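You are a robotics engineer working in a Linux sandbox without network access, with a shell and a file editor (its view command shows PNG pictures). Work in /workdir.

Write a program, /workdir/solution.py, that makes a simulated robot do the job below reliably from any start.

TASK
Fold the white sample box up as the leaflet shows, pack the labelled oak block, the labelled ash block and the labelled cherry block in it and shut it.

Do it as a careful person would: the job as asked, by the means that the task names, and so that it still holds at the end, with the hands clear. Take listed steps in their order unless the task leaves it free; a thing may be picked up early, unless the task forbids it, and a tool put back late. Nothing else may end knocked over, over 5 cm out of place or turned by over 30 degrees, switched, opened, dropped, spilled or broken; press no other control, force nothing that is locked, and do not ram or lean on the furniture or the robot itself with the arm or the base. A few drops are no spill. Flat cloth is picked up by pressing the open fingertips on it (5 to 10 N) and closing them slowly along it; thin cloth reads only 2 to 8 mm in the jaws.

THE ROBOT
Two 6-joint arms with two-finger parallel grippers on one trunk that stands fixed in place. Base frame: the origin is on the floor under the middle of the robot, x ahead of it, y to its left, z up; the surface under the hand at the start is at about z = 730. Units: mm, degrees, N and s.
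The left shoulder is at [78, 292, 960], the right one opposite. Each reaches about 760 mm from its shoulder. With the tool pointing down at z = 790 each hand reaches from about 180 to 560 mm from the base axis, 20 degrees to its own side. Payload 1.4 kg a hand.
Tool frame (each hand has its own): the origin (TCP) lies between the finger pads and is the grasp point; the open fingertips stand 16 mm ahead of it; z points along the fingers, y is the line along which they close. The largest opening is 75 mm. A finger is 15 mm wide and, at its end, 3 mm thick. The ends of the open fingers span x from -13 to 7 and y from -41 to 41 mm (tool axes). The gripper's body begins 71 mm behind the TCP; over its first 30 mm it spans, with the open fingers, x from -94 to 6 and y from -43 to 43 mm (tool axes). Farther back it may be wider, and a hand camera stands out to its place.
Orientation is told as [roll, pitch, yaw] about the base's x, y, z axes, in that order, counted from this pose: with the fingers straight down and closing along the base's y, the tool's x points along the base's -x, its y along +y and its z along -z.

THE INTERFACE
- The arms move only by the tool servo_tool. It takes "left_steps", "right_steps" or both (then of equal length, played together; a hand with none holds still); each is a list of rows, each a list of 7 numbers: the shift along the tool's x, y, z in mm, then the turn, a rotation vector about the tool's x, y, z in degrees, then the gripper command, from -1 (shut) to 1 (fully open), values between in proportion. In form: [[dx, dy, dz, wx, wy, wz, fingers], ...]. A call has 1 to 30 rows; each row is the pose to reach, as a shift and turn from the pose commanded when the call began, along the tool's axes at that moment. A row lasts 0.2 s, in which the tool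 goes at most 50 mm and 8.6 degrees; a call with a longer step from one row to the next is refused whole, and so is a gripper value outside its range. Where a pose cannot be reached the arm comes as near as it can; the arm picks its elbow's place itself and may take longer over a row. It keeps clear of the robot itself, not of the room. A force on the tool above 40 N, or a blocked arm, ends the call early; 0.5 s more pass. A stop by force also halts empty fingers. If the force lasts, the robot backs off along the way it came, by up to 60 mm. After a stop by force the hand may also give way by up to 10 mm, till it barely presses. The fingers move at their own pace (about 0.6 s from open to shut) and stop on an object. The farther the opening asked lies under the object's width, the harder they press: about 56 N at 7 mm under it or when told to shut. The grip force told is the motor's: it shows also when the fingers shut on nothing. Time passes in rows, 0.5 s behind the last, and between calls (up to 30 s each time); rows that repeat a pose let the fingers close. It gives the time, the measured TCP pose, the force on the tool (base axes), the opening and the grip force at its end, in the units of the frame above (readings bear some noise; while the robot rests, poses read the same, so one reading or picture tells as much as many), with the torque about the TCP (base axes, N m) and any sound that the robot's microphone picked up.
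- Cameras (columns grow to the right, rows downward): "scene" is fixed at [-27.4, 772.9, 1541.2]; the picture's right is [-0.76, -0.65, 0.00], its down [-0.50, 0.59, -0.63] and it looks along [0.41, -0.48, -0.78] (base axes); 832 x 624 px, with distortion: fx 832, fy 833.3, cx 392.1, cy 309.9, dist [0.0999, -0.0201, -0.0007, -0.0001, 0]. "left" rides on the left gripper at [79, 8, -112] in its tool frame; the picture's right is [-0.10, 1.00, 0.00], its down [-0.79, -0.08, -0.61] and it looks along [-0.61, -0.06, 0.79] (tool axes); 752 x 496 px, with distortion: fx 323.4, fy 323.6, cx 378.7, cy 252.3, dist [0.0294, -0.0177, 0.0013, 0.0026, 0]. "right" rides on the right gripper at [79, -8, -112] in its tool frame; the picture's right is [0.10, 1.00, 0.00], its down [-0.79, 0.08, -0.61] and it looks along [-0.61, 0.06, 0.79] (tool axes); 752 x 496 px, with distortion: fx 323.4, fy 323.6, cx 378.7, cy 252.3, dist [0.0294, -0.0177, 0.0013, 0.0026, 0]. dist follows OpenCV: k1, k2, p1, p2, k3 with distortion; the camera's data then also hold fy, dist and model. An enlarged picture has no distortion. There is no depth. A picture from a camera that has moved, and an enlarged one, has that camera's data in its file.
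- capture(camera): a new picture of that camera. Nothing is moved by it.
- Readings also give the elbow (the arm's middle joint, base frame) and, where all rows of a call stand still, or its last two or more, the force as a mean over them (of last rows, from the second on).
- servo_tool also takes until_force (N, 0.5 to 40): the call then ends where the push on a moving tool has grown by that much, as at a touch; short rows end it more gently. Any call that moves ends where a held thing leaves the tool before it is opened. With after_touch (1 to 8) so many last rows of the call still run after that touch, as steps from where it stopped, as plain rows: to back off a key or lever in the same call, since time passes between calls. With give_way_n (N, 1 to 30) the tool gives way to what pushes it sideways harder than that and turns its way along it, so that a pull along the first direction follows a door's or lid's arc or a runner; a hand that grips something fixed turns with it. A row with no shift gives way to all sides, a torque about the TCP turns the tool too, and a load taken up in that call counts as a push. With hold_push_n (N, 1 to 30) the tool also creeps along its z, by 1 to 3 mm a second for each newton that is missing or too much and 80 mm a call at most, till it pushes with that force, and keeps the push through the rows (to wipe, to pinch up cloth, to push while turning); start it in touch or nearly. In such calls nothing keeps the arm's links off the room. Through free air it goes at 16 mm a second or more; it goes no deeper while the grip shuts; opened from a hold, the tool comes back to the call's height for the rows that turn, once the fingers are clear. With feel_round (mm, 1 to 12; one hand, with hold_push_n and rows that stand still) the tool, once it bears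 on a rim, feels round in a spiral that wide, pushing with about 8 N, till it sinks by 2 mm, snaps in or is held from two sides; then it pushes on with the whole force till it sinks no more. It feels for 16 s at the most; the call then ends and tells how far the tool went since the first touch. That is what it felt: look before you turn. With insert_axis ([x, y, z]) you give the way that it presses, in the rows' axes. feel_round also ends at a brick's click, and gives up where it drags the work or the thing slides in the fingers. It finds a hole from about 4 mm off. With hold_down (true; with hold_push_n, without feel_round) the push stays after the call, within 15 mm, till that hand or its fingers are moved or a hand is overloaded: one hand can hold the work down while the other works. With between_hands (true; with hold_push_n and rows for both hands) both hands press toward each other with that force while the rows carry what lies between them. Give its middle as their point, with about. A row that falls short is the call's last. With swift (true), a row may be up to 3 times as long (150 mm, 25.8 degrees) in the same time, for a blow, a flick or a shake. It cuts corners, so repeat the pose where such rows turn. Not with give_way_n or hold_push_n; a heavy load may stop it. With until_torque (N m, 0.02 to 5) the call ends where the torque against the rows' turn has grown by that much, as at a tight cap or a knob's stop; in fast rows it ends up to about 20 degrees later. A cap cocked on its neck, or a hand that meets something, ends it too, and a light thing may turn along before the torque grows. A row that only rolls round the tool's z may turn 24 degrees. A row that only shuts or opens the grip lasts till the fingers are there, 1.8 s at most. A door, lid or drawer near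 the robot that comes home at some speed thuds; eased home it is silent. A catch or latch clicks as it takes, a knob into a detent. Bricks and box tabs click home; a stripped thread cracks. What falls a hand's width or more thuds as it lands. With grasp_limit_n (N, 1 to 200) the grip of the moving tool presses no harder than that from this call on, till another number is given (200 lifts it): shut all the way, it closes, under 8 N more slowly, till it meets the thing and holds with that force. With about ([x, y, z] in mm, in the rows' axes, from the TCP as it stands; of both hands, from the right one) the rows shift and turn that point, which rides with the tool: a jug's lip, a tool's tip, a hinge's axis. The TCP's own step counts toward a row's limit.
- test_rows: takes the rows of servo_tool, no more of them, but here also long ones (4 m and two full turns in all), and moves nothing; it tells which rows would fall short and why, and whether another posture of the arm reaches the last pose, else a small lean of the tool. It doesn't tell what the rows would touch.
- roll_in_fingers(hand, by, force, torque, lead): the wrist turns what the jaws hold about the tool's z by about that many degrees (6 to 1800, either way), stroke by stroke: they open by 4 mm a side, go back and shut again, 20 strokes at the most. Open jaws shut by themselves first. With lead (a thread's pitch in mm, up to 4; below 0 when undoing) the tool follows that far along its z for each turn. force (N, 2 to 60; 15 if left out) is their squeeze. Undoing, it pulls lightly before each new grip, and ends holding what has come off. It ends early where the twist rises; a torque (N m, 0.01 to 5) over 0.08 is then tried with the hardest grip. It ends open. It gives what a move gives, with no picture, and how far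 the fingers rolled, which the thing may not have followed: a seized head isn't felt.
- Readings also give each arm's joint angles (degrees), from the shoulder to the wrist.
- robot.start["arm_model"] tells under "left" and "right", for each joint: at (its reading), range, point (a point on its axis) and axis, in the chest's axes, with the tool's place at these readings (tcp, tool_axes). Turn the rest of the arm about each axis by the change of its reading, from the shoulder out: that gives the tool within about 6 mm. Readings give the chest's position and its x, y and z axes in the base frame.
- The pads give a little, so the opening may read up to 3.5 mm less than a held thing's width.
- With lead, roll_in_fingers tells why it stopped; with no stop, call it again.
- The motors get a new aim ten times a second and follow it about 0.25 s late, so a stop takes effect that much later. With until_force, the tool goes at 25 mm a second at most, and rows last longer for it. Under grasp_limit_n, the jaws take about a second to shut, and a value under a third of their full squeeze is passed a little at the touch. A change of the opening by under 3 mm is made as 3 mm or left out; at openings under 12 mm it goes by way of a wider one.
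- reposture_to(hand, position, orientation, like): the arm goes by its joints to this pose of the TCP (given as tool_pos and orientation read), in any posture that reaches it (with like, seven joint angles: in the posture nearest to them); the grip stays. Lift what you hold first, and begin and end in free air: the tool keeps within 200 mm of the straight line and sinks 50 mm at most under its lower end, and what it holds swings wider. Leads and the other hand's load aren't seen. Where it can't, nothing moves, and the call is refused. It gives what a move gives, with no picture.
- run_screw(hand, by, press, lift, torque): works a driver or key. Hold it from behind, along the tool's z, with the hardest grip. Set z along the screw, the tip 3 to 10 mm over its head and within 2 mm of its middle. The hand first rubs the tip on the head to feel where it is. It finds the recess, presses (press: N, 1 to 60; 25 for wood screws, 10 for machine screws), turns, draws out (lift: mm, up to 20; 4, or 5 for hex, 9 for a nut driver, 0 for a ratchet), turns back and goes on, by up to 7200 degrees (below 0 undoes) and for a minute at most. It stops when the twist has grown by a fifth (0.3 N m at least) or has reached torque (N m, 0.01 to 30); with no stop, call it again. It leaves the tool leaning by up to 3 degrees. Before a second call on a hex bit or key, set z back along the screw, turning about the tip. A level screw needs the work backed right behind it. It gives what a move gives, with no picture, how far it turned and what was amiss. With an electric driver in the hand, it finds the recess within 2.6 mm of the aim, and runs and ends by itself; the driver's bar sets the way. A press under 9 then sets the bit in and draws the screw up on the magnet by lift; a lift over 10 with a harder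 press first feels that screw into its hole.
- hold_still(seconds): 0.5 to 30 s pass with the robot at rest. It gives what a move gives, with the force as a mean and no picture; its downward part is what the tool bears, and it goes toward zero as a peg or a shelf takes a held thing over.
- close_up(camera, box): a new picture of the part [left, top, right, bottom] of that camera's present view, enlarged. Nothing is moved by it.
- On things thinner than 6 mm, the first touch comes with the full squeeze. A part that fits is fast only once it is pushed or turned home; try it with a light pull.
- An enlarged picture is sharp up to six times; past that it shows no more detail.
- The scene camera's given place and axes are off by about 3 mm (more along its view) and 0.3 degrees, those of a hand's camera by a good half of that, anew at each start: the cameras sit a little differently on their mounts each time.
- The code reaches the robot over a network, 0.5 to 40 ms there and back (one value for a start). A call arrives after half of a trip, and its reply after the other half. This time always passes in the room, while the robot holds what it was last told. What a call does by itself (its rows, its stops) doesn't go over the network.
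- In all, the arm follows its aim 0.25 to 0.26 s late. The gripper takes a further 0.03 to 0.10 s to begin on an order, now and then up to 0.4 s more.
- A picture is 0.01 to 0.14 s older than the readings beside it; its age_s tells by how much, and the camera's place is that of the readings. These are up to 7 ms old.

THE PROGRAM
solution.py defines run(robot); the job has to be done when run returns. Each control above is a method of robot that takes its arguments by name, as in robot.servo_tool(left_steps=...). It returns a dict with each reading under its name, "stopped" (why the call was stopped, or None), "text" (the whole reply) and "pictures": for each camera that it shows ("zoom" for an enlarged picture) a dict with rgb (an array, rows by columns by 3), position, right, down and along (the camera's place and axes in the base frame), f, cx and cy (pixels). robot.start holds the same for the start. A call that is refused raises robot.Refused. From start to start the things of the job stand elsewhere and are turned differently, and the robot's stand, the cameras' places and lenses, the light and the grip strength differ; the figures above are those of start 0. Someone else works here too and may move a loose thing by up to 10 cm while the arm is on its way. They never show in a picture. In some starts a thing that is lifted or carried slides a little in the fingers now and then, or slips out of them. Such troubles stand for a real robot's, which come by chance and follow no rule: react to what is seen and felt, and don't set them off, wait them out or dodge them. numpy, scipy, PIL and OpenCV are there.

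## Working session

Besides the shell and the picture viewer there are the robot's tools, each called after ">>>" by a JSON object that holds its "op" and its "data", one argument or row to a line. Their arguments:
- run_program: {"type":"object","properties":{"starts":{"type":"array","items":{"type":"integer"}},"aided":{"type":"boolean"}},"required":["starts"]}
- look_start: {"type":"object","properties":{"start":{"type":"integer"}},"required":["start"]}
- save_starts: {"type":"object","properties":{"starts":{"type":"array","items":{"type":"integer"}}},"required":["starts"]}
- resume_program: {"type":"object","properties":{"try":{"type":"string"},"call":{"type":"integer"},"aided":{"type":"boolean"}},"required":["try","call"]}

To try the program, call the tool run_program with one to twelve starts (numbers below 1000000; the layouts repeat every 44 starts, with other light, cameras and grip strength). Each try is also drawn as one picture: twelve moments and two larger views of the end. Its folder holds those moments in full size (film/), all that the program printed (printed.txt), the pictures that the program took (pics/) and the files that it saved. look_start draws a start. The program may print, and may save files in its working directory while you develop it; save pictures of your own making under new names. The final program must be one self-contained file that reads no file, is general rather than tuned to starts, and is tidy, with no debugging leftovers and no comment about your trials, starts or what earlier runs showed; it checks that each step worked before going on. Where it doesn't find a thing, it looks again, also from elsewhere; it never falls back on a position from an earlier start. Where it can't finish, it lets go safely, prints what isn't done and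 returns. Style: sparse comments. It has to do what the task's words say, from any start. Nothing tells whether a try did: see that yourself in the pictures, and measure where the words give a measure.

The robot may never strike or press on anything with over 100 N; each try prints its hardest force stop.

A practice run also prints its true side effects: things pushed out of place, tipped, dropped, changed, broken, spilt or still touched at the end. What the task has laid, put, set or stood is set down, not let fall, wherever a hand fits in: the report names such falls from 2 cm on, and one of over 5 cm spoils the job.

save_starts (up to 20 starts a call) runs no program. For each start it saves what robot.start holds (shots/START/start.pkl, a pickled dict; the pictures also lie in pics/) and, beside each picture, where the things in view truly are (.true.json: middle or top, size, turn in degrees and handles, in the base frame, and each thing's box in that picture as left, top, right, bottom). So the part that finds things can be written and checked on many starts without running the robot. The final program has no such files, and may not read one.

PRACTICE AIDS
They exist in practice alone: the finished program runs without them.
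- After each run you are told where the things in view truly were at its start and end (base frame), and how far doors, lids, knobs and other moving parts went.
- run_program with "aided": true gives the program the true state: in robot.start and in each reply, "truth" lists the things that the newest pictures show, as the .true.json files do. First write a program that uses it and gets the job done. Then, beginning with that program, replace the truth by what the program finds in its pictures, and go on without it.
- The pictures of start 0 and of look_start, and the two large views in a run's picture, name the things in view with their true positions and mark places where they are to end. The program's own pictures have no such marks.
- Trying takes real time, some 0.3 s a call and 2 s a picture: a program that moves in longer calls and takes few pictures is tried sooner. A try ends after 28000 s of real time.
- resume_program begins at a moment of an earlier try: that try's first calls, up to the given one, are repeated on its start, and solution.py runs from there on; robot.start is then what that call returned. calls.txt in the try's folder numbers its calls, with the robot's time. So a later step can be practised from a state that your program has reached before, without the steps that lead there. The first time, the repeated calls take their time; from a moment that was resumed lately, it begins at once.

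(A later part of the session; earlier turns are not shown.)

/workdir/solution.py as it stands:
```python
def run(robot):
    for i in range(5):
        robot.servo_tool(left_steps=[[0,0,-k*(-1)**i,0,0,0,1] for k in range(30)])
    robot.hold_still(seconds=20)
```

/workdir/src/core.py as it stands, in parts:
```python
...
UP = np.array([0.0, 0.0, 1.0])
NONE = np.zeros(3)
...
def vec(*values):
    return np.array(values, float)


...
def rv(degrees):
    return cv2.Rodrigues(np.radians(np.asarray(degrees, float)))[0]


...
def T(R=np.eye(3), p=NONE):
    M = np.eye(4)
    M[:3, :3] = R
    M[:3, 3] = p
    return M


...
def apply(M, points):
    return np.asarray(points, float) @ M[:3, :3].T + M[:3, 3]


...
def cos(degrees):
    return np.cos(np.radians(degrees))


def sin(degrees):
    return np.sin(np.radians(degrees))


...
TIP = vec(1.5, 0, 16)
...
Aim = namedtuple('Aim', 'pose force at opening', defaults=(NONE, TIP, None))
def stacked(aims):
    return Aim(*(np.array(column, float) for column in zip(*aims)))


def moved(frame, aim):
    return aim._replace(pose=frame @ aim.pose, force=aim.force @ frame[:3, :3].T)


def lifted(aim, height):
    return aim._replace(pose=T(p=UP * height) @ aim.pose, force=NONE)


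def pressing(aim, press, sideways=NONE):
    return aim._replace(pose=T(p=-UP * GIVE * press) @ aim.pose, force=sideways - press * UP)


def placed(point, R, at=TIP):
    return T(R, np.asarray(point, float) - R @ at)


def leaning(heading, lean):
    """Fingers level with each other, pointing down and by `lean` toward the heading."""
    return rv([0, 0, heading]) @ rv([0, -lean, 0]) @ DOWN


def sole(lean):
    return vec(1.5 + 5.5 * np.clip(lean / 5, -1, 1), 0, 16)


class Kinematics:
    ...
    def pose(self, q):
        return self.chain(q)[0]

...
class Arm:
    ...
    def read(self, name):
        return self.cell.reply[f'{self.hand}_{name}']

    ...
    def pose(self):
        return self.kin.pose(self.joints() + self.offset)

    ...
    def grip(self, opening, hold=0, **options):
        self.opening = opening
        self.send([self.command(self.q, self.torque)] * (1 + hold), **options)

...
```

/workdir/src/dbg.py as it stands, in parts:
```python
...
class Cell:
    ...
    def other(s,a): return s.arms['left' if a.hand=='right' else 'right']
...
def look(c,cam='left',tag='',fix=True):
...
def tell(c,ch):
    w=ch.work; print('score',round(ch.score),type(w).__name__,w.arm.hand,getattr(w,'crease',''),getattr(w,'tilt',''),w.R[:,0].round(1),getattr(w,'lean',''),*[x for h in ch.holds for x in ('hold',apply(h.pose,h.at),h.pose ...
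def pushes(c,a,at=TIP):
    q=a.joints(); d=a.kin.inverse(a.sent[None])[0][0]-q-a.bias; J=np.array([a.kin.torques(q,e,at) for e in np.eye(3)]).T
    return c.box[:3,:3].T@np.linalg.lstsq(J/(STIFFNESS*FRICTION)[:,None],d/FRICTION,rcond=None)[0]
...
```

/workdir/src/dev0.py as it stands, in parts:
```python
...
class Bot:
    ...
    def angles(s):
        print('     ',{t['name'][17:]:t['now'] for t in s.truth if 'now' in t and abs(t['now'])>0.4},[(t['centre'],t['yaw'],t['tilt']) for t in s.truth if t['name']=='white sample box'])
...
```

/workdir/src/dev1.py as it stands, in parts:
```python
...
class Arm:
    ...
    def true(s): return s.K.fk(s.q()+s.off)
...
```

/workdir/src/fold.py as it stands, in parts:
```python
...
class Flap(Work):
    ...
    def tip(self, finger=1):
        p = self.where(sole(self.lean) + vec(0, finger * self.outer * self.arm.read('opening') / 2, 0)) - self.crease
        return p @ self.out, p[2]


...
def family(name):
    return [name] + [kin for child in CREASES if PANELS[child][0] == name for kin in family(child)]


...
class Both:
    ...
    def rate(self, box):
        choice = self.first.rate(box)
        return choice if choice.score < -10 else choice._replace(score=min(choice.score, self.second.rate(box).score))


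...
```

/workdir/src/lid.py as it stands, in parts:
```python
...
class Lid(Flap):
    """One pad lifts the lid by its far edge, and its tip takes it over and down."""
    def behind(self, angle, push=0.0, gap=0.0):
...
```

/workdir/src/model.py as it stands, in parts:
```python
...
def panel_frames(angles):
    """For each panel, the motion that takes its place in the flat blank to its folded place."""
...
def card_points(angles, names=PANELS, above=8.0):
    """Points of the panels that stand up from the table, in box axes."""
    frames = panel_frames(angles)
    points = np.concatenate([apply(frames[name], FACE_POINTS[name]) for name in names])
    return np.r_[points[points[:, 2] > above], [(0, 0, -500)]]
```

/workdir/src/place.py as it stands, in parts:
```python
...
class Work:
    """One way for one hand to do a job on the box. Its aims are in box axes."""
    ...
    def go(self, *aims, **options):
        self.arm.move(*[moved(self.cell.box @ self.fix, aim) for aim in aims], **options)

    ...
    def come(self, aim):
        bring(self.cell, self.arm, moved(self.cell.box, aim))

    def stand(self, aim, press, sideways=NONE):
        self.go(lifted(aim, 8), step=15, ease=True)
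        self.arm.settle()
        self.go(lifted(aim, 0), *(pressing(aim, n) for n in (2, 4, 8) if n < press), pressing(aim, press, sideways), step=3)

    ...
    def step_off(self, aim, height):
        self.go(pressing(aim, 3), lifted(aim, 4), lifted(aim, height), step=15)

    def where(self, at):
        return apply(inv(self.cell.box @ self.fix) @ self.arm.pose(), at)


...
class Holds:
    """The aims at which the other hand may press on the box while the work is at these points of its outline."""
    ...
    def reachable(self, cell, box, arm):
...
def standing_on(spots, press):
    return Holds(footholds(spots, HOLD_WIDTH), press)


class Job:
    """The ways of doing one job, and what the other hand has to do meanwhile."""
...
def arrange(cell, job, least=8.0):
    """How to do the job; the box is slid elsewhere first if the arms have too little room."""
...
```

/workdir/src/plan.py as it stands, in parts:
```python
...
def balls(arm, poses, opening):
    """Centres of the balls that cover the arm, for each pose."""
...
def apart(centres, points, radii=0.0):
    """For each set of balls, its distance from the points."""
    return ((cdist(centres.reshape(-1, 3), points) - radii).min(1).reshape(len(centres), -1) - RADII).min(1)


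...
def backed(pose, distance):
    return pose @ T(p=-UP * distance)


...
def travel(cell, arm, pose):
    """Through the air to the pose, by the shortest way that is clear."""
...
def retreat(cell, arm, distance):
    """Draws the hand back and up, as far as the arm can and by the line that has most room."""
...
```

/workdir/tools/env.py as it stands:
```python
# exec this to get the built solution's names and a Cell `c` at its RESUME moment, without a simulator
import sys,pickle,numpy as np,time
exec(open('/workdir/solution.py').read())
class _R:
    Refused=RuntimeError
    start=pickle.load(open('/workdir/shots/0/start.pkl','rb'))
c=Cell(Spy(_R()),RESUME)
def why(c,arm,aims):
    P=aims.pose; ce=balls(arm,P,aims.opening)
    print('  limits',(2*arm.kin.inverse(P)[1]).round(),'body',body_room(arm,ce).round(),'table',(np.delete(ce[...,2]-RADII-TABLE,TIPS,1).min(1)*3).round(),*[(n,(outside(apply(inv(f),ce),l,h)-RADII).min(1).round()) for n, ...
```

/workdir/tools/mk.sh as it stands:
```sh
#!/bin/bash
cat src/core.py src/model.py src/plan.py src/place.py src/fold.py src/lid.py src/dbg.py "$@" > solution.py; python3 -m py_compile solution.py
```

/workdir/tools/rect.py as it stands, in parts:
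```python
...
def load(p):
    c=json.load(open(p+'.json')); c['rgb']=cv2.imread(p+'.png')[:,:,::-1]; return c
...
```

```bash
cd /workdir && ls start0 start0/pics shots/0 shots/0/pics runs | head -100; ls view; cat shots/0/pics/*scene*.true.json | head -150
```

```text
runs:
004_start0
005_start0
006_start0
007_start0
008_start0
009_start0
010_start0
011_start0
012_start0
013_start0
014_start0
015_start0
016_start0
017_start0
018_start0
019_start0
020_start0
021_start0
022_start0
023_start0
024_start0
025_start0
026_start0
027_start0
028_start0
029_start0
030_start0
031_start0
032_start0
033_start0
034_start0
035_start0
036_start0
037_start0
038_start0
039_start0
040_start0
041_start0
042_start0
043_start0
044_start0
045_start0
046_start0
047_start0
048_start0
049_start0
050_start0
051_start0
052_start0
053_start0
054_start0
055_start0
056_start0
057_start0
058_start0
059_start1
059_start2
059_start3
059_start4
059_start5
059_start6

shots/0:
pics
start.pkl

shots/0/pics:
000_left.json
000_left.png
000_left.true.json
000_right.json
000_right.png
000_right.true.json
000_scene.json
000_scene.png
000_scene.true.json

start0:
pics

start0/pics:
000_left.json
000_left.png
000_right.json
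000_right.png
000_scene.json
000_scene.png
a.jpg
a.png
b.jpg
b.png
f017.png
f019.png
f021.png
f023.png
f025.png
f027.png
f029.png
f031.png
f033.png
f035.png
f037.png
f039.png
f041.png
f043.png
f045.png
f047.png
f051.png
f053.png
f055.png
f057.png
f059.png
f061.png
f063.png
f065.png
f067.png
f069.png
f071.png
f073.png
f075.png
f077.png
m0.jpg
m1.jpg
m2.jpg
m3.jpg
{"time_s": 0.0, "things": [{"name": "white sample box", "centre": [336.0, 246.0, 731.0], "size": [193.0, 173.0, 3.0], "yaw": -7.0, "tilt": 0, "foot_top_z": [730.0, 733.0], "box": [339, 250, 550, 417]}, {"name": "labelled oak block", "centre": [517.0, -143.0, 751.0], "size": [110.0, 42.0, 18.0], "yaw": 71.0, "tilt": 0, "foot_top_z": [742.0, 760.0]}, {"name": "white sample box inside", "top": [336.0, 248.0, 733.0], "size": [166.0, 136.0], "yaw": -7.0}, {"name": "labelled ash block", "centre": [441.0, -117.0, 751.0], "size": [110.0, 42.0, 18.0], "yaw": 71.0, "tilt": 0, "foot_top_z": [742.0, 760.0], "box": [525, 117, 581, 157]}, {"name": "labelled cherry block", "centre": [366.0, -90.0, 751.0], "size": [110.0, 42.0, 18.0], "yaw": 71.0, "tilt": 0, "foot_top_z": [742.0, 760.0], "box": [534, 139, 616, 192]}, {"name": "order board", "centre": [441.0, -117.0, 736.0], "size": [140.0, 250.0, 12.0], "yaw": 71.0, "tilt": 0, "foot_top_z": [730.0, 742.0], "box": [455, 112, 634, 213]}, {"name": "white sample box inner wall", "centre": [317.0, 82.0, 731.0], "handles": [[315.0, 67.0, 731.0]], "moves": "turns", "axis": [-0.99, 0.11, 0.0], "pivot": [320.0, 106.0, 731.0], "now": 0.0, "shut_open": [90.0, 0.0], "box": [468, 215, 599, 310]}, {"name": "white sample box front wall", "centre": [324.0, 136.0, 731.0], "moves": "turns", "axis": [-0.99, 0.11, 0.0], "pivot": [326.0, 160.0, 731.0], "now": -0.0, "shut_open": [90.0, 0.0], "box": [439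, 231, 577, 334]}, {"name": "white sample box wall top", "centre": [320.0, 109.0, 731.0], "moves": "turns", "axis": [-0.99, 0.11, 0.0], "pivot": [321.0, 112.0, 731.0], "now": -0.0, "shut_open": [90.0, 0.0], "box": [466, 231, 577, 312]}, {"name": "white sample box left front ear", "centre": [204.0, 148.0, 731.0], "handles": [[211.0, 125.0, 731.0]], "moves": "turns", "axis": [-0.99, 0.11, 0.0], "pivot": [206.0, 177.0, 731.0], "now": -0.0, "shut_open": [90.0, 0.0], "box": [550, 311, 596, 351]}, {"name": "white sample box left side", "centre": [216.0, 260.0, 731.0], "moves": "turns", "axis": [0.11, 0.99, 0.0], "pivot": [240.0, 257.0, 731.0], "now": 0.0, "shut_open": [90.0, 0.0], "box": [452, 336, 569, 444]}, {"name": "white sample box right front ear", "centre": [443.0, 121.0, 731.0], "handles": [[436.0, 99.0, 731.0]], "moves": "turns", "axis": [-0.99, 0.11, 0.0], "pivot": [447.0, 150.0, 731.0], "now": -0.0, "shut_open": [90.0, 0.0], "box": [413, 215, 466, 250]}, {"name": "white sample box right side", "centre": [456.0, 232.0, 731.0], "moves": "turns", "axis": [-0.11, -0.99, 0.0], "pivot": [432.0, 235.0, 731.0], "now": 0.0, "shut_open": [90.0, 0.0], "box": [316, 232, 436, 317]}, {"name": "white sample box back wall", "centre": [349.0, 356.0, 731.0], "moves": "turns", "axis": [0.99, -0.11, 0.0], "pivot": [346.0, 332.0, 731.0], "now": -0.0, "shut_open": [90.0, 0.0], "box": [309, 319, 451, 443]}, {"name": "white sample box left back ear", "centre": [229.0, 369.0, 731.0], "handles": [[241.0, 389.0, 731.0]], "moves": "turns", "axis": [0.99, -0.11, 0.0], "pivot": [225.0, 343.0, 731.0], "now": 0.0, "shut_open": [90.0, 0.0], "box": [420, 416, 482, 466]}, {"name": "white sample box right back ear", "centre": [469.0, 342.0, 731.0], "handles": [[467.0, 363.0, 731.0]], "moves": "turns",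 "axis": [0.99, -0.11, 0.0], "pivot": [466.0, 315.0, 731.0], "now": 0.0, "shut_open": [90.0, 0.0], "box": [289, 297, 340, 341]}]}
```

View /workdir/start0/pics/000_scene.png

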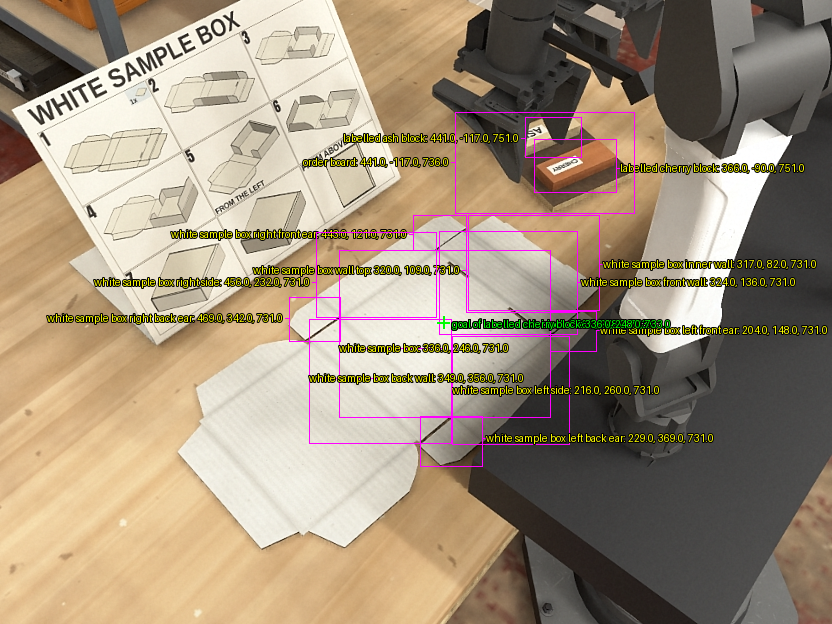

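```bash
cd /workdir; ls runs/058_start0 runs/058_start0/pics | head -60; tail -30 runs/058_start0/printed.txt; ls view/*.png | head -5; python3 - <<'E'
import json
for t in json.load(open('/workdir/shots/0/pics/000_left.true.json'))['things']: print(t)
E
```

```text
runs/058_start0:
calls.txt
film
film.png
log.pkl
pics
printed.txt
solution.py

runs/058_start0/pics:
690_zoom.json
690_zoom.png
701_left.json
701_left.png
712_left.json
712_left.png
714_left.json
714_left.png
717_left.json
717_left.png
728_left.json
728_left.png
740_scene.json
740_scene.png
742_scene.json
742_scene.png
744_scene.json
744_scene.png
749_scene.json
749_scene.png
   carry left 2.4 26.1
632  front=90 inner=99 -be=80 -side=92 +be=87 +fe=90 +wing=57 +side=92 wall top=80 (392, 104, 732, 12, 0)
score -2 Hook left [ 92.2 200.    0. ] 10 [-0.  -1.   0.2] -12 hold [-55. 180.   3.] [ 0.   0.7 -0.7] -13.0
643  -fe=90 -wing=95 lid flap=101 +wing=170 
   over [-31.6   5.2] [-2.5  1.4 -3. ]
645  +wing=172 
648  +wing=94 
   searched 74 15 (array([405., 175.]), 0)
   carry left 2.4 23.4
659   (416, 170, 732, 0, 0)
score 13 Lid left [30.  86.5  0. ] 22 [-1.  0.  0.] 0 hold [-30.  -83.2  36. ] [ 0.5  0.  -0.9] -6.0
   touch -0.4
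670 edge  (417, 172, 732, 0, 0)
     tip [209.8   1.2] [ 0.  -6.1 -4.4]
672 40 -side=90 lid=26 (418, 170, 731, -1, 0)
     tip [171.2 109.1] [-0.9 -5.2 -1.8]
674 112  (418, 170, 732, -1, 0)
     tip [-58.3 177.6] [-0.7  0.1 -2.5]
  !! 677 None {'right hand out of reach, approached as far as the arm can': 'row 2 (row 2: the arm would meet the other arm; short by 5.0 mm and 0.0 degrees)'}
  !! 678 None {'left hand out of reach, approached as far as the arm can': 'row 1 (row 1: the arm would meet the other arm; short by 14.0 mm and 3.0 degrees)'}
TROUBLE the left arm was stopped
679   
view/a.png
view/b.png
view/f017.png
view/f019.png
view/f021.png
{'name': 'white sample box', 'centre': [336.0, 246.0, 731.0], 'size': [193.0, 173.0, 3.0], 'yaw': -7.0, 'tilt': 0, 'foot_top_z': [730.0, 733.0], 'box': [364, 26, 546, 207]}
{'name': 'labelled oak block', 'centre': [517.0, -143.0, 751.0], 'size': [110.0, 42.0, 18.0], 'yaw': 71.0, 'tilt': 0, 'foot_top_z': [742.0, 760.0], 'box': [134, 263, 222, 302]}
{'name': 'white sample box inside', 'top': [336.0, 248.0, 733.0], 'size': [166.0, 136.0], 'yaw': -7.0}
{'name': 'labelled ash block', 'centre': [441.0, -117.0, 751.0], 'size': [110.0, 42.0, 18.0], 'yaw': 71.0, 'tilt': 0, 'foot_top_z': [742.0, 760.0], 'box': [121, 219, 218, 265]}
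{'name': 'labelled cherry block', 'centre': [366.0, -90.0, 751.0], 'size': [110.0, 42.0, 18.0], 'yaw': 71.0, 'tilt': 0, 'foot_top_z': [742.0, 760.0], 'box': [103, 162, 215, 218]}
{'name': 'order board', 'centre': [441.0, -117.0, 736.0], 'size': [140.0, 250.0, 12.0], 'yaw': 71.0, 'tilt': 0, 'foot_top_z': [730.0, 742.0], 'box': [93, 135, 233, 303]}
{'name': 'white sample box inner wall', 'centre': [317.0, 82.0, 731.0], 'handles': [[315.0, 67.0, 731.0]], 'moves': 'turns', 'axis': [-0.99, 0.11, 0.0], 'pivot': [320.0, 106.0, 731.0], 'now': 0.0, 'shut_open': [90.0, 0.0], 'box': [258, 30, 324, 204]}
{'name': 'white sample box front wall', 'centre': [324.0, 136.0, 731.0], 'moves': 'turns', 'axis': [-0.99, 0.11, 0.0], 'pivot': [326.0, 160.0, 731.0], 'now': -0.0, 'shut_open': [90.0, 0.0], 'box': [312, 25, 366, 207]}
{'name': 'white sample box wall top', 'centre': [320.0, 109.0, 731.0], 'moves': 'turns', 'axis': [-0.99, 0.11, 0.0], 'pivot': [321.0, 112.0, 731.0], 'now': -0.0, 'shut_open': [90.0, 0.0], 'box': [306, 30, 328, 204]}
{'name': 'white sample box left front ear', 'centre': [204.0, 148.0, 731.0], 'handles': [[211.0, 125.0, 731.0]], 'moves': 'turns', 'axis': [-0.99, 0.11, 0.0], 'pivot': [206.0, 177.0, 731.0], 'now': -0.0, 'shut_open': [90.0, 0.0], 'box': [301, -12, 368, 24]}
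{'name': 'white sample box left side', 'centre': [216.0, 260.0, 731.0], 'moves': 'turns', 'axis': [0.11, 0.99, 0.0], 'pivot': [240.0, 257.0, 731.0], 'now': 0.0, 'shut_open': [90.0, 0.0], 'box': [366, -12, 555, 33]}
{'name': 'white sample box right front ear', 'centre': [443.0, 121.0, 731.0], 'handles': [[436.0, 99.0, 731.0]], 'moves': 'turns', 'axis': [-0.99, 0.11, 0.0], 'pivot': [447.0, 150.0, 731.0], 'now': -0.0, 'shut_open': [90.0, 0.0], 'box': [323, 206, 368, 234]}
{'name': 'white sample box right side', 'centre': [456.0, 232.0, 731.0], 'moves': 'turns', 'axis': [-0.11, -0.99, 0.0], 'pivot': [432.0, 235.0, 731.0], 'now': 0.0, 'shut_open': [90.0, 0.0], 'box': [367, 205, 493, 236]}
{'name': 'white sample box back wall', 'centre': [349.0, 356.0, 731.0], 'moves': 'turns', 'axis': [0.99, -0.11, 0.0], 'pivot': [346.0, 332.0, 731.0], 'now': -0.0, 'shut_open': [90.0, 0.0], 'box': [495, 31, 597, 207]}
{'name': 'white sample box left back ear', 'centre': [229.0, 369.0, 731.0], 'handles': [[241.0, 389.0, 731.0]], 'moves': 'turns', 'axis': [0.99, -0.11, 0.0], 'pivot': [225.0, 343.0, 731.0], 'now': 0.0, 'shut_open': [90.0, 0.0], 'box': [544, -12, 617, 28]}
{'name': 'white sample box right back ear', 'centre': [469.0, 342.0, 731.0], 'handles': [[467.0, 363.0, 731.0]], 'moves': 'turns', 'axis': [0.99, -0.11, 0.0], 'pivot': [466.0, 315.0, 731.0], 'now': 0.0, 'shut_open': [90.0, 0.0], 'box': [487, 208, 534, 235]}
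```

View /workdir/runs/058_start0/pics/740_scene.png

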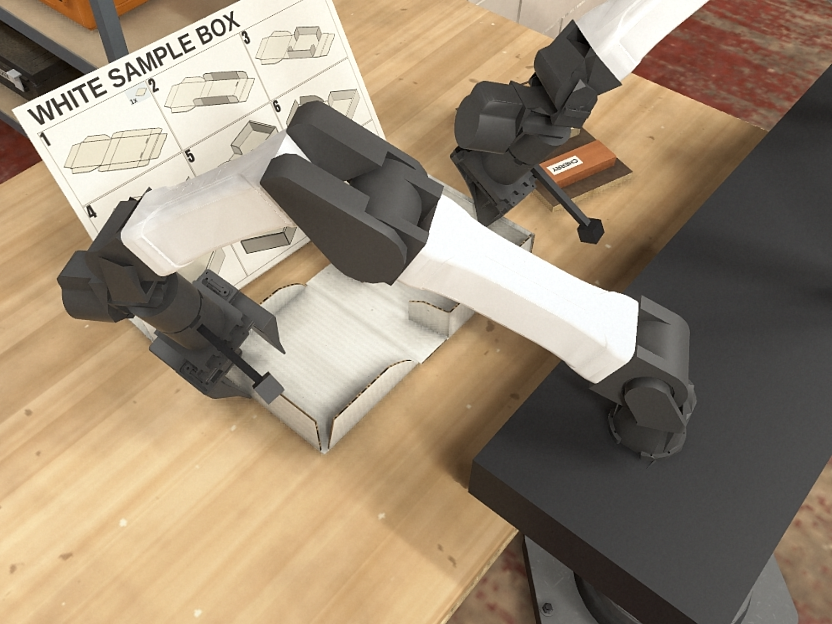

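View /workdir/runs/058_start0/pics/744_scene.png

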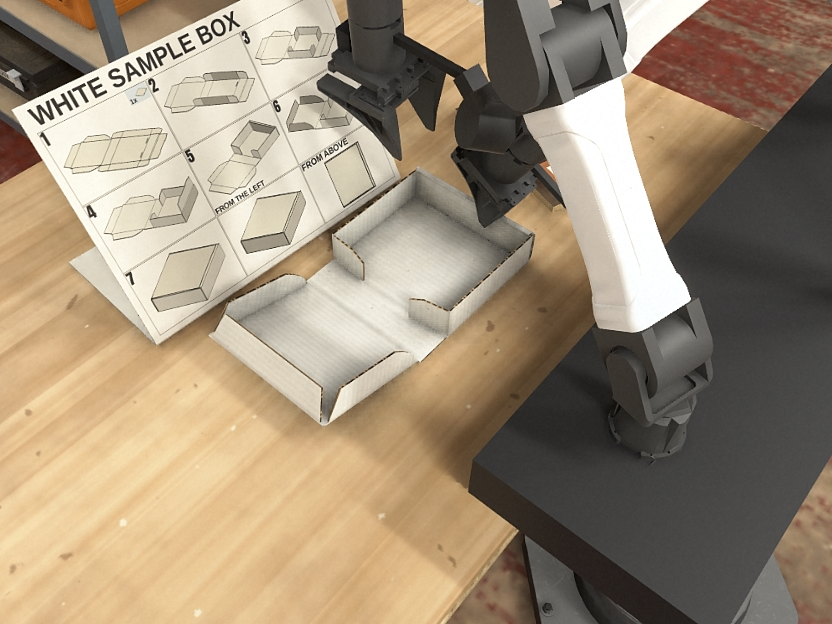

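```bash
cd /workdir && cat > exp/e26.py <<'E'
RESUME=('058_start0',659)
class Lift(Flap):
    def grasped(s,a,opening=1.):
        corner=210.7*vec(cos(a),sin(a))+(0,1.5); slope=98+0.75*a
        p=corner+24*vec(cos(slope),sin(slope))
        return Aim(placed(s.crease+s.out*p[0]+UP*p[1],rv(s.axis*(90-slope))@s.R,NONE),NONE,NONE,opening)
    def outline(s):
        st=s.grasped(0,36); return [st._replace(pose=backed(st.pose,50)),st,s.grasped(25),s.grasped(48)]
def main(c):
    moving=family('back')
    lifts=[Lift(c,a,(0,86.5),(0,1),212,sh,fl,le) for a in c.arms.values() for sh in(-30,0,30) for fl in(1,-1) for le in(0,-10,10)]
    tops=[Aim(placed((u,-85,51),leaning(h,l),sole(l)),NONE,sole(l),30.) for u in(-50,0,50) for h in(60,90,120) for l in(30,42)]
    tops+=[Aim(placed((u,-85,51),rv([-t,0,0]).T@leaning(h,0),TIP),NONE,TIP,3.) for u in(-50,0,50) for h in(0,180) for t in(30,42)]
    card=card_points({**c.angles,'back':90,'lid':30},moving)
    ch=arrange(c,Job(c,lifts,moving,[],Holds(tops,7.0,slice(None),card)),3); w=ch.work; hold=ch.holds[0]; a=w.arm
    H=Work(c,c.other(a))
    w.come(w.outline()[0])
    H.come(lifted(hold,35)); H.stand(hold,7)
    def say(tag):
        look(c,'scene',tag,fix=False); print('     tip',np.round(w.tip(),1),pushes(c,a),c.heard)
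    w.go(w.grasped(0,36),step=12,ease=True); a.grip(0.,hold=1,grasp_limit_n=25)
    w.go(*[w.grasped(x) for x in np.linspace(0,48,13)[1:]],hold=15); say('48')
    w.go(w.grasped(36),w.grasped(26)); loose=w.grasped(26,36); w.go(loose,loose,loose._replace(pose=backed(loose.pose,60))); say('rest')
    th=c.angles['back']+c.angles['lid']
    if th<8: return
    works=[Lid(c,a,(0,86.5),(0,1),212,sh,fl,le,10) for sh in(-30,0,30) for fl in(1,-1) for le in(0,-10,10)]
    ch=Job(c,works,moving).rate(c.box); tell(c,ch); w=ch.work
    a.opening=60.; travel(c,a,c.box@lifted(w.behind(th,gap=20),60).pose)
    w.go(w.behind(th,gap=20),step=15)
    w.go(*[w.behind(x) for x in np.arange(th,116,6)],step=25); say('112')
    w.go(*[w.behind(x) for x in np.linspace(112,130,4)[1:]],step=15); say('130')
    H.step_off(hold,15); retreat(c,H.arm,100)
    for x0,x1 in((130,145),(145,160),(160,170),(170,180)):
        w.go(*[w.behind(x) for x in np.linspace(x0,x1,6)[1:]],step=15); say(str(x1))
    w.go(pressing(w.behind(180),12),hold=20); say('pressed')
    w.go(lifted(w.behind(180),4),lifted(w.behind(180),20),lifted(w.behind(180),70),step=5); say('off')
    c.robot.hold_still(seconds=10); look(c,((0,0,40),170))
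E
tools/mk.sh exp/e26.py && sed -i 's/if th<8: return/th=max(th,20)/' solution.py && python3 tools/fake.py; tools/mk.sh exp/e26.py
```

```text
score 26 Lift left [ 0.  86.5  0. ] 0 [-1.  0.  0.] 0 hold [-50. -85.  51.] [ 0.   0.5 -0.9] -7.0
667 48  
     tip [135.8 164.2] [-0.  -0.9  1.4] 
670 rest  
     tip [173.9 162.5] [ 0.2 -1.2  3. ] 
score 26 Lid left [ 0.  86.5  0. ] 10 [-1.  0.  0.] 0
674 112  
     tip [-45.8 179.9] [ 0.3 -1.4 -1.2] 
676 130  
     tip [-87.6 156.4] [-0.4 -1.2 -5.1] 
680 145  
     tip [-112.2  130.1] [-0.4 -1.  -5.3] 
682 160  
     tip [-129.2   98.3] [-0.4 -0.7 -5.5] 
684 170  
     tip [-135.6   75.2] [-0.4 -0.5 -5.5] 
686 180  
     tip [-138.    51.2] [-0.4 -0.2 -5.6] 
688 pressed  
     tip [-138.    49.3] [ -0.3  -1.1 -15.4] 
690 off  
     tip [-138.   121.2] [0.2 0.2 2.4] 
692   
calls 21 time 52 cpu 0.8
```

>>> {"op": "resume_program", "data": {
  "try": "058_start0",
  "call": 659,
  "aided": true
}}

```text
start 0: the program ran to its end; ended at 1497 s after 35 calls; force stops 0; side effects: none; picture: runs/060_start0/film.png
truly, at the start (base frame, mm): white sample box middle [336.0, 246.0, 731.0], turned -7.0 degrees; labelled oak block middle [517.0, -143.0, 751.0], turned 71.0 degrees; white sample box inside top [336.0, 248.0, 733.0], turned -7.0 degrees; labelled ash block middle [441.0, -117.0, 751.0], turned 71.0 degrees; labelled cherry block middle [366.0, -90.0, 751.0], turned 71.0 degrees; order board middle [441.0, -117.0, 736.0], turned 71.0 degrees; white sample box inner wall middle [317.0, 82.0, 731.0], turned to 0.0 degrees (shut 90.0, open 0.0); white sample box front wall middle [324.0, 136.0, 731.0], turned to -0.0 degrees (shut 90.0, open 0.0); white sample box wall top middle [320.0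, 109.0, 731.0], turned to -0.0 degrees (shut 90.0, open 0.0); white sample box left front ear middle [204.0, 148.0, 731.0], turned to -0.0 degrees (shut 90.0, open 0.0); white sample box left side middle [216.0, 260.0, 731.0], turned to 0.0 degrees (shut 90.0, open 0.0); white sample box right front ear middle [443.0, 121.0, 731.0], turned to -0.0 degrees (shut 90.0, open 0.0); white sample box right side middle [456.0, 232.0, 731.0], turned to 0.0 degrees (shut 90.0, open 0.0); white sample box back wall middle [349.0, 356.0, 731.0], turned to -0.0 degrees (shut 90.0, open 0.0); white sample box left back ear middle [229.0, 369.0, 731.0], turned to 0.0 degrees (shut 90.0, open 0.0); white sample box right back ear middle [469.0, 342.0, 731.0], turned to 0.0 degrees (shut 90.0, open 0.0)
truly, at the end (base frame, mm): white sample box middle [416.0, 167.0, 731.0], turned 0.0 degrees; labelled oak block middle [517.0, -143.0, 751.0], turned 71.0 degrees; white sample box inside top [416.0, 169.0, 733.0], turned 0.0 degrees; labelled ash block middle [441.0, -117.0, 751.0], turned 71.0 degrees; labelled cherry block middle [366.0, -90.0, 751.0], turned 71.0 degrees; white sample box wall top middle [415.0, 84.0, 780.0], turned to 80.4 degrees (shut 90.0, open 0.0); white sample box left front ear middle [348.0, 84.0, 756.0], turned to 89.6 degrees (shut 90.0, open 0.0); white sample box front wall middle [415.0, 80.0, 756.0], turned to 89.5 degrees (shut 90.0, open 0.0); white sample box inner wall middle [416.0, 87.0, 757.0], turned to 98.6 degrees (shut 90.0, open 0.0); white sample box left side middle [320.0, 168.0, 756.0], turned to 90.0 degrees (shut 90.0, open 0.0); white sample box right side middle [512.0, 166.0, 756.0], turned to 91.6 degrees (shut 90.0, open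 0.0); white sample box right back ear middle [486.0, 251.0, 755.0], turned to 87.0 degrees (shut 90.0, open 0.0); white sample box left back ear middle [347.0, 255.0, 755.0], turned to 80.4 degrees (shut 90.0, open 0.0); order board middle [441.0, -117.0, 736.0], turned 71.0 degrees; white sample box back wall middle [417.0, 278.0, 732.0], turned to 0.7 degrees (shut 90.0, open 0.0); box leaflet middle [661.0, 278.0, 863.0], turned -94.0 degrees
truly, parts that move: white sample box inner wall turns from 90 (shut) to 0 (open) degrees: 0 at the start, 0 to 98.6 on the way, 98.6 at the end; white sample box front wall turns from 90 (shut) to 0 (open) degrees: -0 at the start, -0 to 89.5 on the way, 89.5 at the end; white sample box wall top turns from 90 (shut) to 0 (open) degrees: -0 at the start, -0 to 80.4 on the way, 80.4 at the end; white sample box left front ear turns from 90 (shut) to 0 (open) degrees: -0 at the start, -0 to 89.6 on the way, 89.6 at the end; white sample box left side turns from 90 (shut) to 0 (open) degrees: 0 at the start, 0 to 91.6 on the way, 90 at the end; white sample box right front ear turns from 90 (shut) to 0 (open) degrees: -0 at the start, -0 to 89.6 on the way, 89.6 at the end; white sample box right side turns from 90 (shut) to 0 (open) degrees: 0 at the start, 0 to 91.6 on the way, 91.6 at the end; white sample box back wall turns from 90 (shut) to 0 (open) degrees: -0 at the start, -0.9 to 15.9 on the way, 0.7 at the end
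score 26 Lift left [ 0.  86.5  0. ] 0 [-1.  0.  0.] 0 hold [-50. -85.  51.] [ 0.   0.5 -0.9] -7.0
669 48 back=16 front=90 inner=99 -fe=90 -wing=95 -side=90 lid=20 lid flap=91 +wing=94 +side=92 wall top=80 (417, 170, 746, 0, 10)
     tip [146.6 173.7] [-0.  -3.5  0.5] 
672 rest -be=80 lid=4 lid flap=95 (417, 171, 731, 0, 0)
     tip [174.3 168.3] [ 0.1 -0.7  2. ] 
score 26 Lid left [ 0.  86.5  0. ] 10 [-1.  0.  0.] 0
676 112 back=1 +be=87 (417, 166, 731, 0, 0)
     tip [-56.  178.9] [ 0.1  0.3 -1.7] 
678 130  
     tip [-96. 154.] [-0.4  0.2 -3.9] 
682 145  (416, 167, 731, 0, 0)
     tip [-117.1  127.6] [-0.4 -0.1 -4.4] 
684 160  
     tip [-134.1   96.1] [-0.5  0.2 -4.5] 
  !! 685 None {'left hand out of reach, approached as far as the arm can': 'row 5 (row 5: the arm would meet the other arm; short by 5.0 mm and 0.0 degrees)'}
686 170  
     tip [-137.6   77.3] [-0.5 -0.1 -6.2] 
  !! 687 None {'left hand out of reach, approached as far as the arm can': 'row 1 (row 1: the arm would meet the other arm; short by 5.0 mm and 0.0 degrees)'}
688 180  
     tip [-137.6   77.3] [ -0.2  -1.4 -16.6] 
  !! 689 None {'left hand out of reach, approached as far as the arm can': 'row 1 (row 1: the arm would meet the other arm; short by 5.0 mm and 0.0 degrees)'}
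690 pressed  
     tip [-137.6   77.3] [  0.1  -2.5 -27. ] 
692 off  
     tip [-139.7  182.1] [  0.5  -3.7 -35.4] 
  !! 694 None {'2.37 times; it has an f, cx and cy of its own': ''}
694
```

```bash
cd /workdir && python3 - <<'E'
s=open('exp/e26.py').read()
a=s.index("    tops=["); b=s.index("    card=")
s=s[:a]+"    tops=[Aim(placed((u,-83.2,34),leaning(h,l),NONE),NONE,NONE,36.) for u in(-60,-30) for h in(0,180) for l in(-45,45)]\n"+s[b:]
s=s.replace("H.come(lifted(hold,35)); H.stand(hold,7)","H.come(lifted(hold,50)); H.go(lifted(hold,25),lifted(hold,0),step=15,ease=True); H.arm.grip(0.,grasp_limit_n=40); H.go(pressing(hold,5)._replace(opening=0.))")
s=s.replace("H.step_off(hold,15); retreat(c,H.arm,100)","w.go(*[w.behind(x) for x in np.linspace(130,145,4)[1:]],step=15); say('145')\n    H.go(lifted(hold,0)._replace(opening=0.)); H.go(lifted(hold,0),hold=1); H.go(lifted(hold,30),moved(T(p=vec(0,-150,0)),lifted(hold,60)))")
s=s.replace("((130,145),(145,160)","((145,160)").replace("for sh in(-30,0,30) for fl in(1,-1) for le in(0,-10,10)]\n    ch=Job","for sh in(-30,) for fl in(1,-1) for le in(0,-10,10)]\n    ch=Job")
s=s.replace("np.linspace(0,48,13)[1:]],hold=15)","np.linspace(0,52,13)[1:]],hold=15)")
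open('exp/e27.py','w').write(s)
E
tools/mk.sh exp/e27.py && sed -i 's/if th<8: return/th=max(th,20)/' solution.py && python3 tools/fake.py | grep -v tip; tools/mk.sh exp/e27.py
```

```text
score 13 Lift left [ 0.  86.5  0. ] 0 [-1.  0.  0.] 0 hold [-30.  -83.2  34. ] [ 0.7  0.  -0.7] -7.0
668 48  
671 rest  
score 22 Lid left [30.  86.5  0. ] 10 [-1.   0.  -0.2] 10
675 112  
677 130  
679 145  
684 160  
686 170  
688 180  
690 pressed  
692 off  
694   
calls 23 time 51 cpu 0.8
```

>>> {"op": "resume_program", "data": {
  "try": "058_start0",
  "call": 659,
  "aided": true
}}

```text
start 0: the program ran to its end; ended at 1470 s after 22 calls; force stops 0; side effects: sample box front is still touched; sample box inner is still touched; picture: runs/061_start0/film.png
truly, at the start (base frame, mm): white sample box middle [336.0, 246.0, 731.0], turned -7.0 degrees; labelled oak block middle [517.0, -143.0, 751.0], turned 71.0 degrees; white sample box inside top [336.0, 248.0, 733.0], turned -7.0 degrees; labelled ash block middle [441.0, -117.0, 751.0], turned 71.0 degrees; labelled cherry block middle [366.0, -90.0, 751.0], turned 71.0 degrees; order board middle [441.0, -117.0, 736.0], turned 71.0 degrees; white sample box inner wall middle [317.0, 82.0, 731.0], turned to 0.0 degrees (shut 90.0, open 0.0); white sample box front wall middle [324.0, 136.0, 731.0], turned to -0.0 degrees (shut 90.0, open 0.0); white sample box wall top middle [320.0, 109.0, 731.0], turned to -0.0 degrees (shut 90.0, open 0.0); white sample box left front ear middle [204.0, 148.0, 731.0], turned to -0.0 degrees (shut 90.0, open 0.0); white sample box left side middle [216.0, 260.0, 731.0], turned to 0.0 degrees (shut 90.0, open 0.0); white sample box right front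 ear middle [443.0, 121.0, 731.0], turned to -0.0 degrees (shut 90.0, open 0.0); white sample box right side middle [456.0, 232.0, 731.0], turned to 0.0 degrees (shut 90.0, open 0.0); white sample box back wall middle [349.0, 356.0, 731.0], turned to -0.0 degrees (shut 90.0, open 0.0); white sample box left back ear middle [229.0, 369.0, 731.0], turned to 0.0 degrees (shut 90.0, open 0.0); white sample box right back ear middle [469.0, 342.0, 731.0], turned to 0.0 degrees (shut 90.0, open 0.0)
truly, at the end (base frame, mm): white sample box middle [418.0, 173.0, 733.0], turned 0.0 degrees; labelled oak block middle [517.0, -143.0, 751.0], turned 71.0 degrees; white sample box inside top [418.0, 175.0, 734.0], turned 0.0 degrees; labelled ash block middle [441.0, -117.0, 751.0], turned 71.0 degrees; labelled cherry block middle [366.0, -90.0, 751.0], turned 71.0 degrees; white sample box inner wall middle [418.0, 92.0, 757.0], turned to 99.1 degrees (shut 90.0, open 0.0); white sample box front wall middle [418.0, 86.0, 756.0], turned to 89.6 degrees (shut 90.0, open 0.0); white sample box wall top middle [418.0, 89.0, 780.0], turned to 81.3 degrees (shut 90.0, open 0.0); white sample box left front ear middle [350.0, 89.0, 756.0], turned to 89.6 degrees (shut 90.0, open 0.0); white sample box left side middle [321.0, 173.0, 757.0], turned to 88.8 degrees (shut 90.0, open 0.0); white sample box right side middle [514.0, 172.0, 757.0], turned to 91.6 degrees (shut 90.0, open 0.0); white sample box left back ear middle [348.0, 260.0, 758.0], turned to 80.5 degrees (shut 90.0, open 0.0); white sample box right back ear middle [487.0, 257.0, 757.0], turned to 87.4 degrees (shut 90.0, open 0.0); white sample box back wall middle [418.0, 284.0, 737.0], turned to 6.3 degrees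 (shut 90.0, open 0.0); order board middle [441.0, -117.0, 736.0], turned 71.0 degrees; box leaflet middle [661.0, 278.0, 863.0], turned -94.0 degrees
truly, parts that move: white sample box inner wall turns from 90 (shut) to 0 (open) degrees: 0 at the start, 0 to 99.5 on the way, 99.1 at the end; white sample box front wall turns from 90 (shut) to 0 (open) degrees: -0 at the start, -0 to 90.5 on the way, 89.6 at the end; white sample box wall top turns from 90 (shut) to 0 (open) degrees: -0 at the start, -0 to 81.5 on the way, 81.3 at the end; white sample box left front ear turns from 90 (shut) to 0 (open) degrees: -0 at the start, -0 to 90 on the way, 89.6 at the end; white sample box left side turns from 90 (shut) to 0 (open) degrees: 0 at the start, 0 to 91.6 on the way, 88.8 at the end; white sample box right front ear turns from 90 (shut) to 0 (open) degrees: -0 at the start, -0 to -0 on the way, -0 at the end; white sample box right side turns from 90 (shut) to 0 (open) degrees: 0 at the start, 0 to 91.6 on the way, 91.6 at the end; white sample box back wall turns from 90 (shut) to 0 (open) degrees: -0 at the start, -0 to 27.7 on the way, 6.3 at the end
score 13 Lift left [ 0.  86.5  0. ] 0 [-1.  0.  0.] 0 hold [-30.  -83.2  34. ] [ 0.7  0.  -0.7] -7.0
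668 48 back=28 front=90 inner=99 -be=82 -fe=90 -wing=95 -side=89 lid=26 lid flap=81 +be=87 +side=92 wall top=82 (418, 173, 735, 0, 2)
     tip [127.1 173.9] [-0.  -2.2  2.5] 
671 rest -be=81 lid=8 lid flap=89 +wing=94 (418, 173, 733, 0, 1)
     tip [173.9 166.6] [-0.2 -0.9  2.2] 
score 22 Lid left [30.  86.5  0. ] 10 [-1.   0.  -0.2] 10
675 112 back=6 
     tip [-62.2 176.3] [0.  0.3 0.1] 
677 130  
     tip [-96.1 155.3] [ 0.3  0.1 -4.2] 
  !! 678 None {'the right forearm leant on something, up to 10 N': ''}
679 145  
     tip [-105.9  144.7] [  1.5  -2.  -12.7] 
  !! 680 None {'right hand out of reach, approached as far as the arm can': 'row 1 (row 1: the arm would meet the other arm; short by 11.0 mm and 1.0 degrees)', 'the right forearm leant on something, up to 9 N': ''}
TROUBLE the right arm was stopped
681
```

```bash
cd /workdir && cat > exp/e28.py <<'E'
RESUME=('058_start0',659)
class Lift(Work):
    def __init__(s,c,a,side,flip):
        super().__init__(c,a); s.side,s.R=side,leaning(90*flip,0); s.cost=0
    def grasped(s,a,opening=0.):
        b=min(a*0.9,88); F=panel_frames({'back':b,'lid':a-b})['lid']
        return Aim(placed(apply(F,(s.side*92.2,228,31)),rv((0.4*a-8,0,0))@s.R,NONE),NONE,NONE,opening)
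    def outline(s):
        st=s.grasped(0,36); return [lifted(st,50),st,s.grasped(50,3),s.grasped(100,3)]
def main(c):
    moving=family('back')
    lifts=[Lift(c,a,sd,fl) for a in c.arms.values() for sd in(1,-1) for fl in(1,)]
    sweep=[{'back':b,'lid':l} for b,l in((45,5),(90,10),(90,35))]
    ch=arrange(c,Job(c,lifts,moving,sweep,standing_on([(u,v) for u in(-40,0,40) for v in(0,25)],9.)),3); w=ch.work; hold=ch.holds[0]; a=w.arm
    print(w.side)
    H=Work(c,c.other(a))
    w.come(w.outline()[0])
    H.come(lifted(hold,60)); H.stand(hold,9)
    def say(tag):
        look(c,'scene',tag,fix=False); print('     tip',np.round(w.where(TIP),1),pushes(c,a),c.heard)
    w.go(w.grasped(0,36),step=12,ease=True); a.grip(0.,hold=1,grasp_limit_n=14)
    w.go(*[w.grasped(x) for x in np.linspace(0,100,21)[1:]],hold=15); say('100')
    w.go(*[w.grasped(x) for x in (90,80,70,60,52)]); loose=w.grasped(52,30); w.go(loose,loose,loose._replace(pose=backed(loose.pose,70))); say('rest')
    th=c.angles['back']+c.angles['lid']
    if th<25: return
    works=[Lid(c,a,(0,86.5),(0,1),212,sh,fl,le,10) for sh in(0,) for fl in(1,-1) for le in(0,-10,10)]
    ch=Job(c,works,moving).rate(c.box); tell(c,ch); w=ch.work
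    a.opening=60.; travel(c,a,c.box@lifted(w.behind(th,gap=30),60).pose)
    w.go(w.behind(th,gap=30),step=15)
    w.go(*[w.behind(x) for x in np.arange(th,116,6)],step=25); say('112')
    w.go(*[w.behind(x) for x in np.linspace(112,128,4)[1:]],step=15); say('128')
    H.step_off(hold,10); up=lifted(hold,10); H.go(up._replace(pose=backed(up.pose,130)),moved(T(p=vec(0,-120,0)),up._replace(pose=backed(up.pose,130))))
    for x0,x1 in((128,145),(145,160),(160,170),(170,180)):
        w.go(*[w.behind(x) for x in np.linspace(x0,x1,6)[1:]],step=15); say(str(x1))
    w.go(pressing(w.behind(180),12),hold=20); say('pressed')
    w.go(lifted(w.behind(180),4),lifted(w.behind(180),20),lifted(w.behind(180),70),step=5); say('off')
    c.robot.hold_still(seconds=10); look(c,((0,0,40),170))
E
tools/mk.sh exp/e28.py && sed -i 's/if th<25: return/th=max(th,50)/' solution.py && python3 tools/fake.py | grep -v tip; tools/mk.sh exp/e28.py
```

```text
   searched 197 -13 False
TROUBLE the arms have no room at the box
660   
calls 0 time 0 cpu 11.5
```

```bash
cd /workdir && cat > /tmp/t.py <<'E'
exec(open('/workdir/tools/env.py').read())
for sd in (1,-1):
  for fl in (1,-1):
    w=Lift(c,c.arms['left'],sd,fl); aims=moved(c.box,stacked(w.outline())); print(sd,fl); why(c,w.arm,aims)
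    print('  still',apart(balls(w.arm,aims.pose,aims.opening),apply(c.box,card_points(c.angles,[n for n in PANELS if n not in family('back')]))))
E
python3 /tmp/t.py
```

```text
1 1
  limits [46. 52. 48. 10.] body [125. 116. 146. 130.] table [248.  98. 406. 432.] ('leaflet', array([ 66.,  35., 103., 103.])) ('board', array([398., 378., 314., 192.])) loaded [46. 35. 48. 10.]
  still [136.9 119.9  95.1  72.7]
1 -1
  limits [36. 36. 49. -3.] body [138. 130. 143. 102.] table [267. 117. 378. 383.] ('leaflet', array([ 66.,  35., 103.,  84.])) ('board', array([361., 347., 292., 177.])) loaded [36. 35. 49. -7.]
  still [113.   73.3  91.2  74.3]
-1 1
  limits [ 94. 104.  72.  -7.] body [104. 103. 118. 120.] table [248.  98. 406. 432.] ('leaflet', array([219., 202., 249., 249.])) ('board', array([368., 347., 283., 167.])) loaded [94. 98. 72. -8.]
  still [132.9 119.9  95.1  72.7]
-1 -1
  limits [23. 23. 78. 46.] body [103. 102. 111. 105.] table [267. 117. 378. 383.] ('leaflet', array([219., 202., 250., 229.])) ('board', array([338., 323., 261., 146.])) loaded [23. 23. 78. 46.]
  still [111.   70.4  91.2  74.3]
```

```bash
cd /workdir && sed -i 's/for sd in(1,-1) for fl in(1,)\]/for sd in(1,-1) for fl in(-1,)]/' exp/e28.py && tools/mk.sh exp/e28.py && sed -i 's/if th<25: return/th=max(th,50)/' solution.py && python3 tools/fake.py | grep -v tip; tools/mk.sh exp/e28.py
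```

```text
   searched 201 -14 False
TROUBLE the arms have no room at the box
660   
calls 0 time 0 cpu 11.5
```

```bash
cd /workdir && cat > /tmp/t.py <<'E'
exec(open('/workdir/tools/env.py').read())
w=Lift(c,c.arms['left'],-1,-1); aims=moved(c.box,stacked(w.outline())); own=balls(w.arm,aims.pose,aims.opening)
H=standing_on([(u,v) for u in(-40,0,40) for v in(0,25)],9.)
idx,m,cost,press,ce,led=H.reachable(c,c.box,c.arms['right'])
sw=apply(c.box,np.concatenate([card_points({**c.angles,'back':b,'lid':l}) for b,l in((45,5),(90,10),(90,35))]))
D=np.array([apart(ce,o,RADII) for o in own]).T; K=apart(ce,sw)
for i in np.argsort(-np.minimum(D.min(1),2*K))[:6]: print(H.spots[idx[i]],H.aims[idx[i]].pose[:3,2],H.aims[idx[i]].pose[:3,0],m[i],D[i],K[i])
print(aims.pose[:,:3,3],aims.pose[:,:3,2],aims.pose[:,:3,0])
E
python3 /tmp/t.py
```

```text
[-40.   0.   3.] [ 0.5  0.5 -0.7] [-0.5 -0.5 -0.7] 57.136432251422164 [ 90.2  88.   24.7 -33.2] -13.543054012036919
[0. 0. 3.] [ 0.3  0.5 -0.8] [-0.4 -0.7 -0.6] 48.88414883630003 [ 92.4  88.9  25.9 -38. ] -18.79988240139471
[-40.   0.   3.] [-0.1  0.6 -0.8] [ 0.2 -0.8 -0.6] 34.75411379354517 [ 91.3  87.8  27.4 -40.5] -15.129986746284999
[0. 0. 3.] [ 0.3  0.6 -0.7] [-0.4 -0.6 -0.7] 34.451014525060494 [100.3  98.3  43.4 -41.2] -9.211459782005125
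[-40.   0.   3.] [ 0.   0.6 -0.8] [-0.  -0.8 -0.6] 40.18302926394977 [ 91.   87.5  23.4 -42.8] -15.218688305094673
[0. 0. 3.] [ 0.1  0.6 -0.8] [-0.2 -0.8 -0.6] 41.78378218764283 [ 91.6  88.1  36.8 -43.1] -14.902514063907407
[[323.8 398.  811. ]
 [323.8 398.  761. ]
 [323.8 328.  856. ]
 [323.8 212.9 866.4]] [[ 0.  -0.1 -1. ]
 [ 0.  -0.1 -1. ]
 [ 0.   0.2 -1. ]
 [ 0.   0.5 -0.8]] [[-0.   1.  -0.1]
 [-0.   1.  -0.1]
 [-0.   1.   0.2]
 [-0.   0.8  0.5]]
```

```bash
cd /workdir && python3 - <<'E'
s=open('exp/e28.py').read()
a=s.index("    ch=arrange("); b=s.index("; w=ch.work; hold")
s=s[:a]+"""    tops=[Aim(placed((u,-83.2,34),leaning(h,l),NONE),NONE,NONE,36.) for u in(-50,0,50) for h in(0,180) for l in(-30,-15,0,15,30)]
    ch=arrange(c,Job(c,lifts,moving,sweep,Holds(tops,5.,slice(None),card_points({**c.angles,'back':90,'lid':30},moving))),0)"""+s[b:]
s=s.replace("H.come(lifted(hold,60)); H.stand(hold,9)","H.come(lifted(hold,50)); H.go(lifted(hold,25),lifted(hold,0),step=15,ease=True); H.arm.grip(0.,grasp_limit_n=40); H.go(pressing(hold,5)._replace(opening=0.))")
a=s.index("    H.step_off("); b=s.index("    for x0,x1")
s=s[:a]+"    H.go(lifted(hold,0)._replace(opening=0.)); H.go(lifted(hold,0),hold=1); H.go(lifted(hold,35),moved(T(p=vec(0,-200,0)),lifted(hold,90)))\n"+s[b:]
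s=s.replace("s.grasped(100,3)","s.grasped(92,3)").replace("np.linspace(0,100,21)","np.linspace(0,92,21)").replace("(90,80,70,60,52)","(80,70,60,50)").replace("grasped(52,30)","grasped(50,30)").replace("0.4*a-8","0.25*a-8")
s=s.replace("    w.go(*[w.behind(x) for x in np.linspace(112,128,4)[1:]],step=15); say('128')\n","    w.go(*[w.behind(x) for x in np.linspace(112,124,4)[1:]],step=15); say('124')\n").replace("((128,145)","((124,145)")
open('exp/e28.py','w').write(s)
E
tools/mk.sh exp/e28.py && sed -i 's/if th<25: return/th=max(th,50)/' solution.py && python3 tools/fake.py | grep -v tip; tools/mk.sh exp/e28.py
```

```text
score 19 Lift left   [-0.  1.  0.]  hold [-50.  -83.2  34. ] [ 0.5  0.  -0.9] -5.0
1
669 100  
672 rest  
score 26 Lid left [ 0.  86.5  0. ] 10 [-1.  0.  0.] 0
676 112  
678 124  
683 145  
685 160  
687 170  
689 180  
691 pressed  
693 off  
695   
calls 24 time 54 cpu 0.7
```

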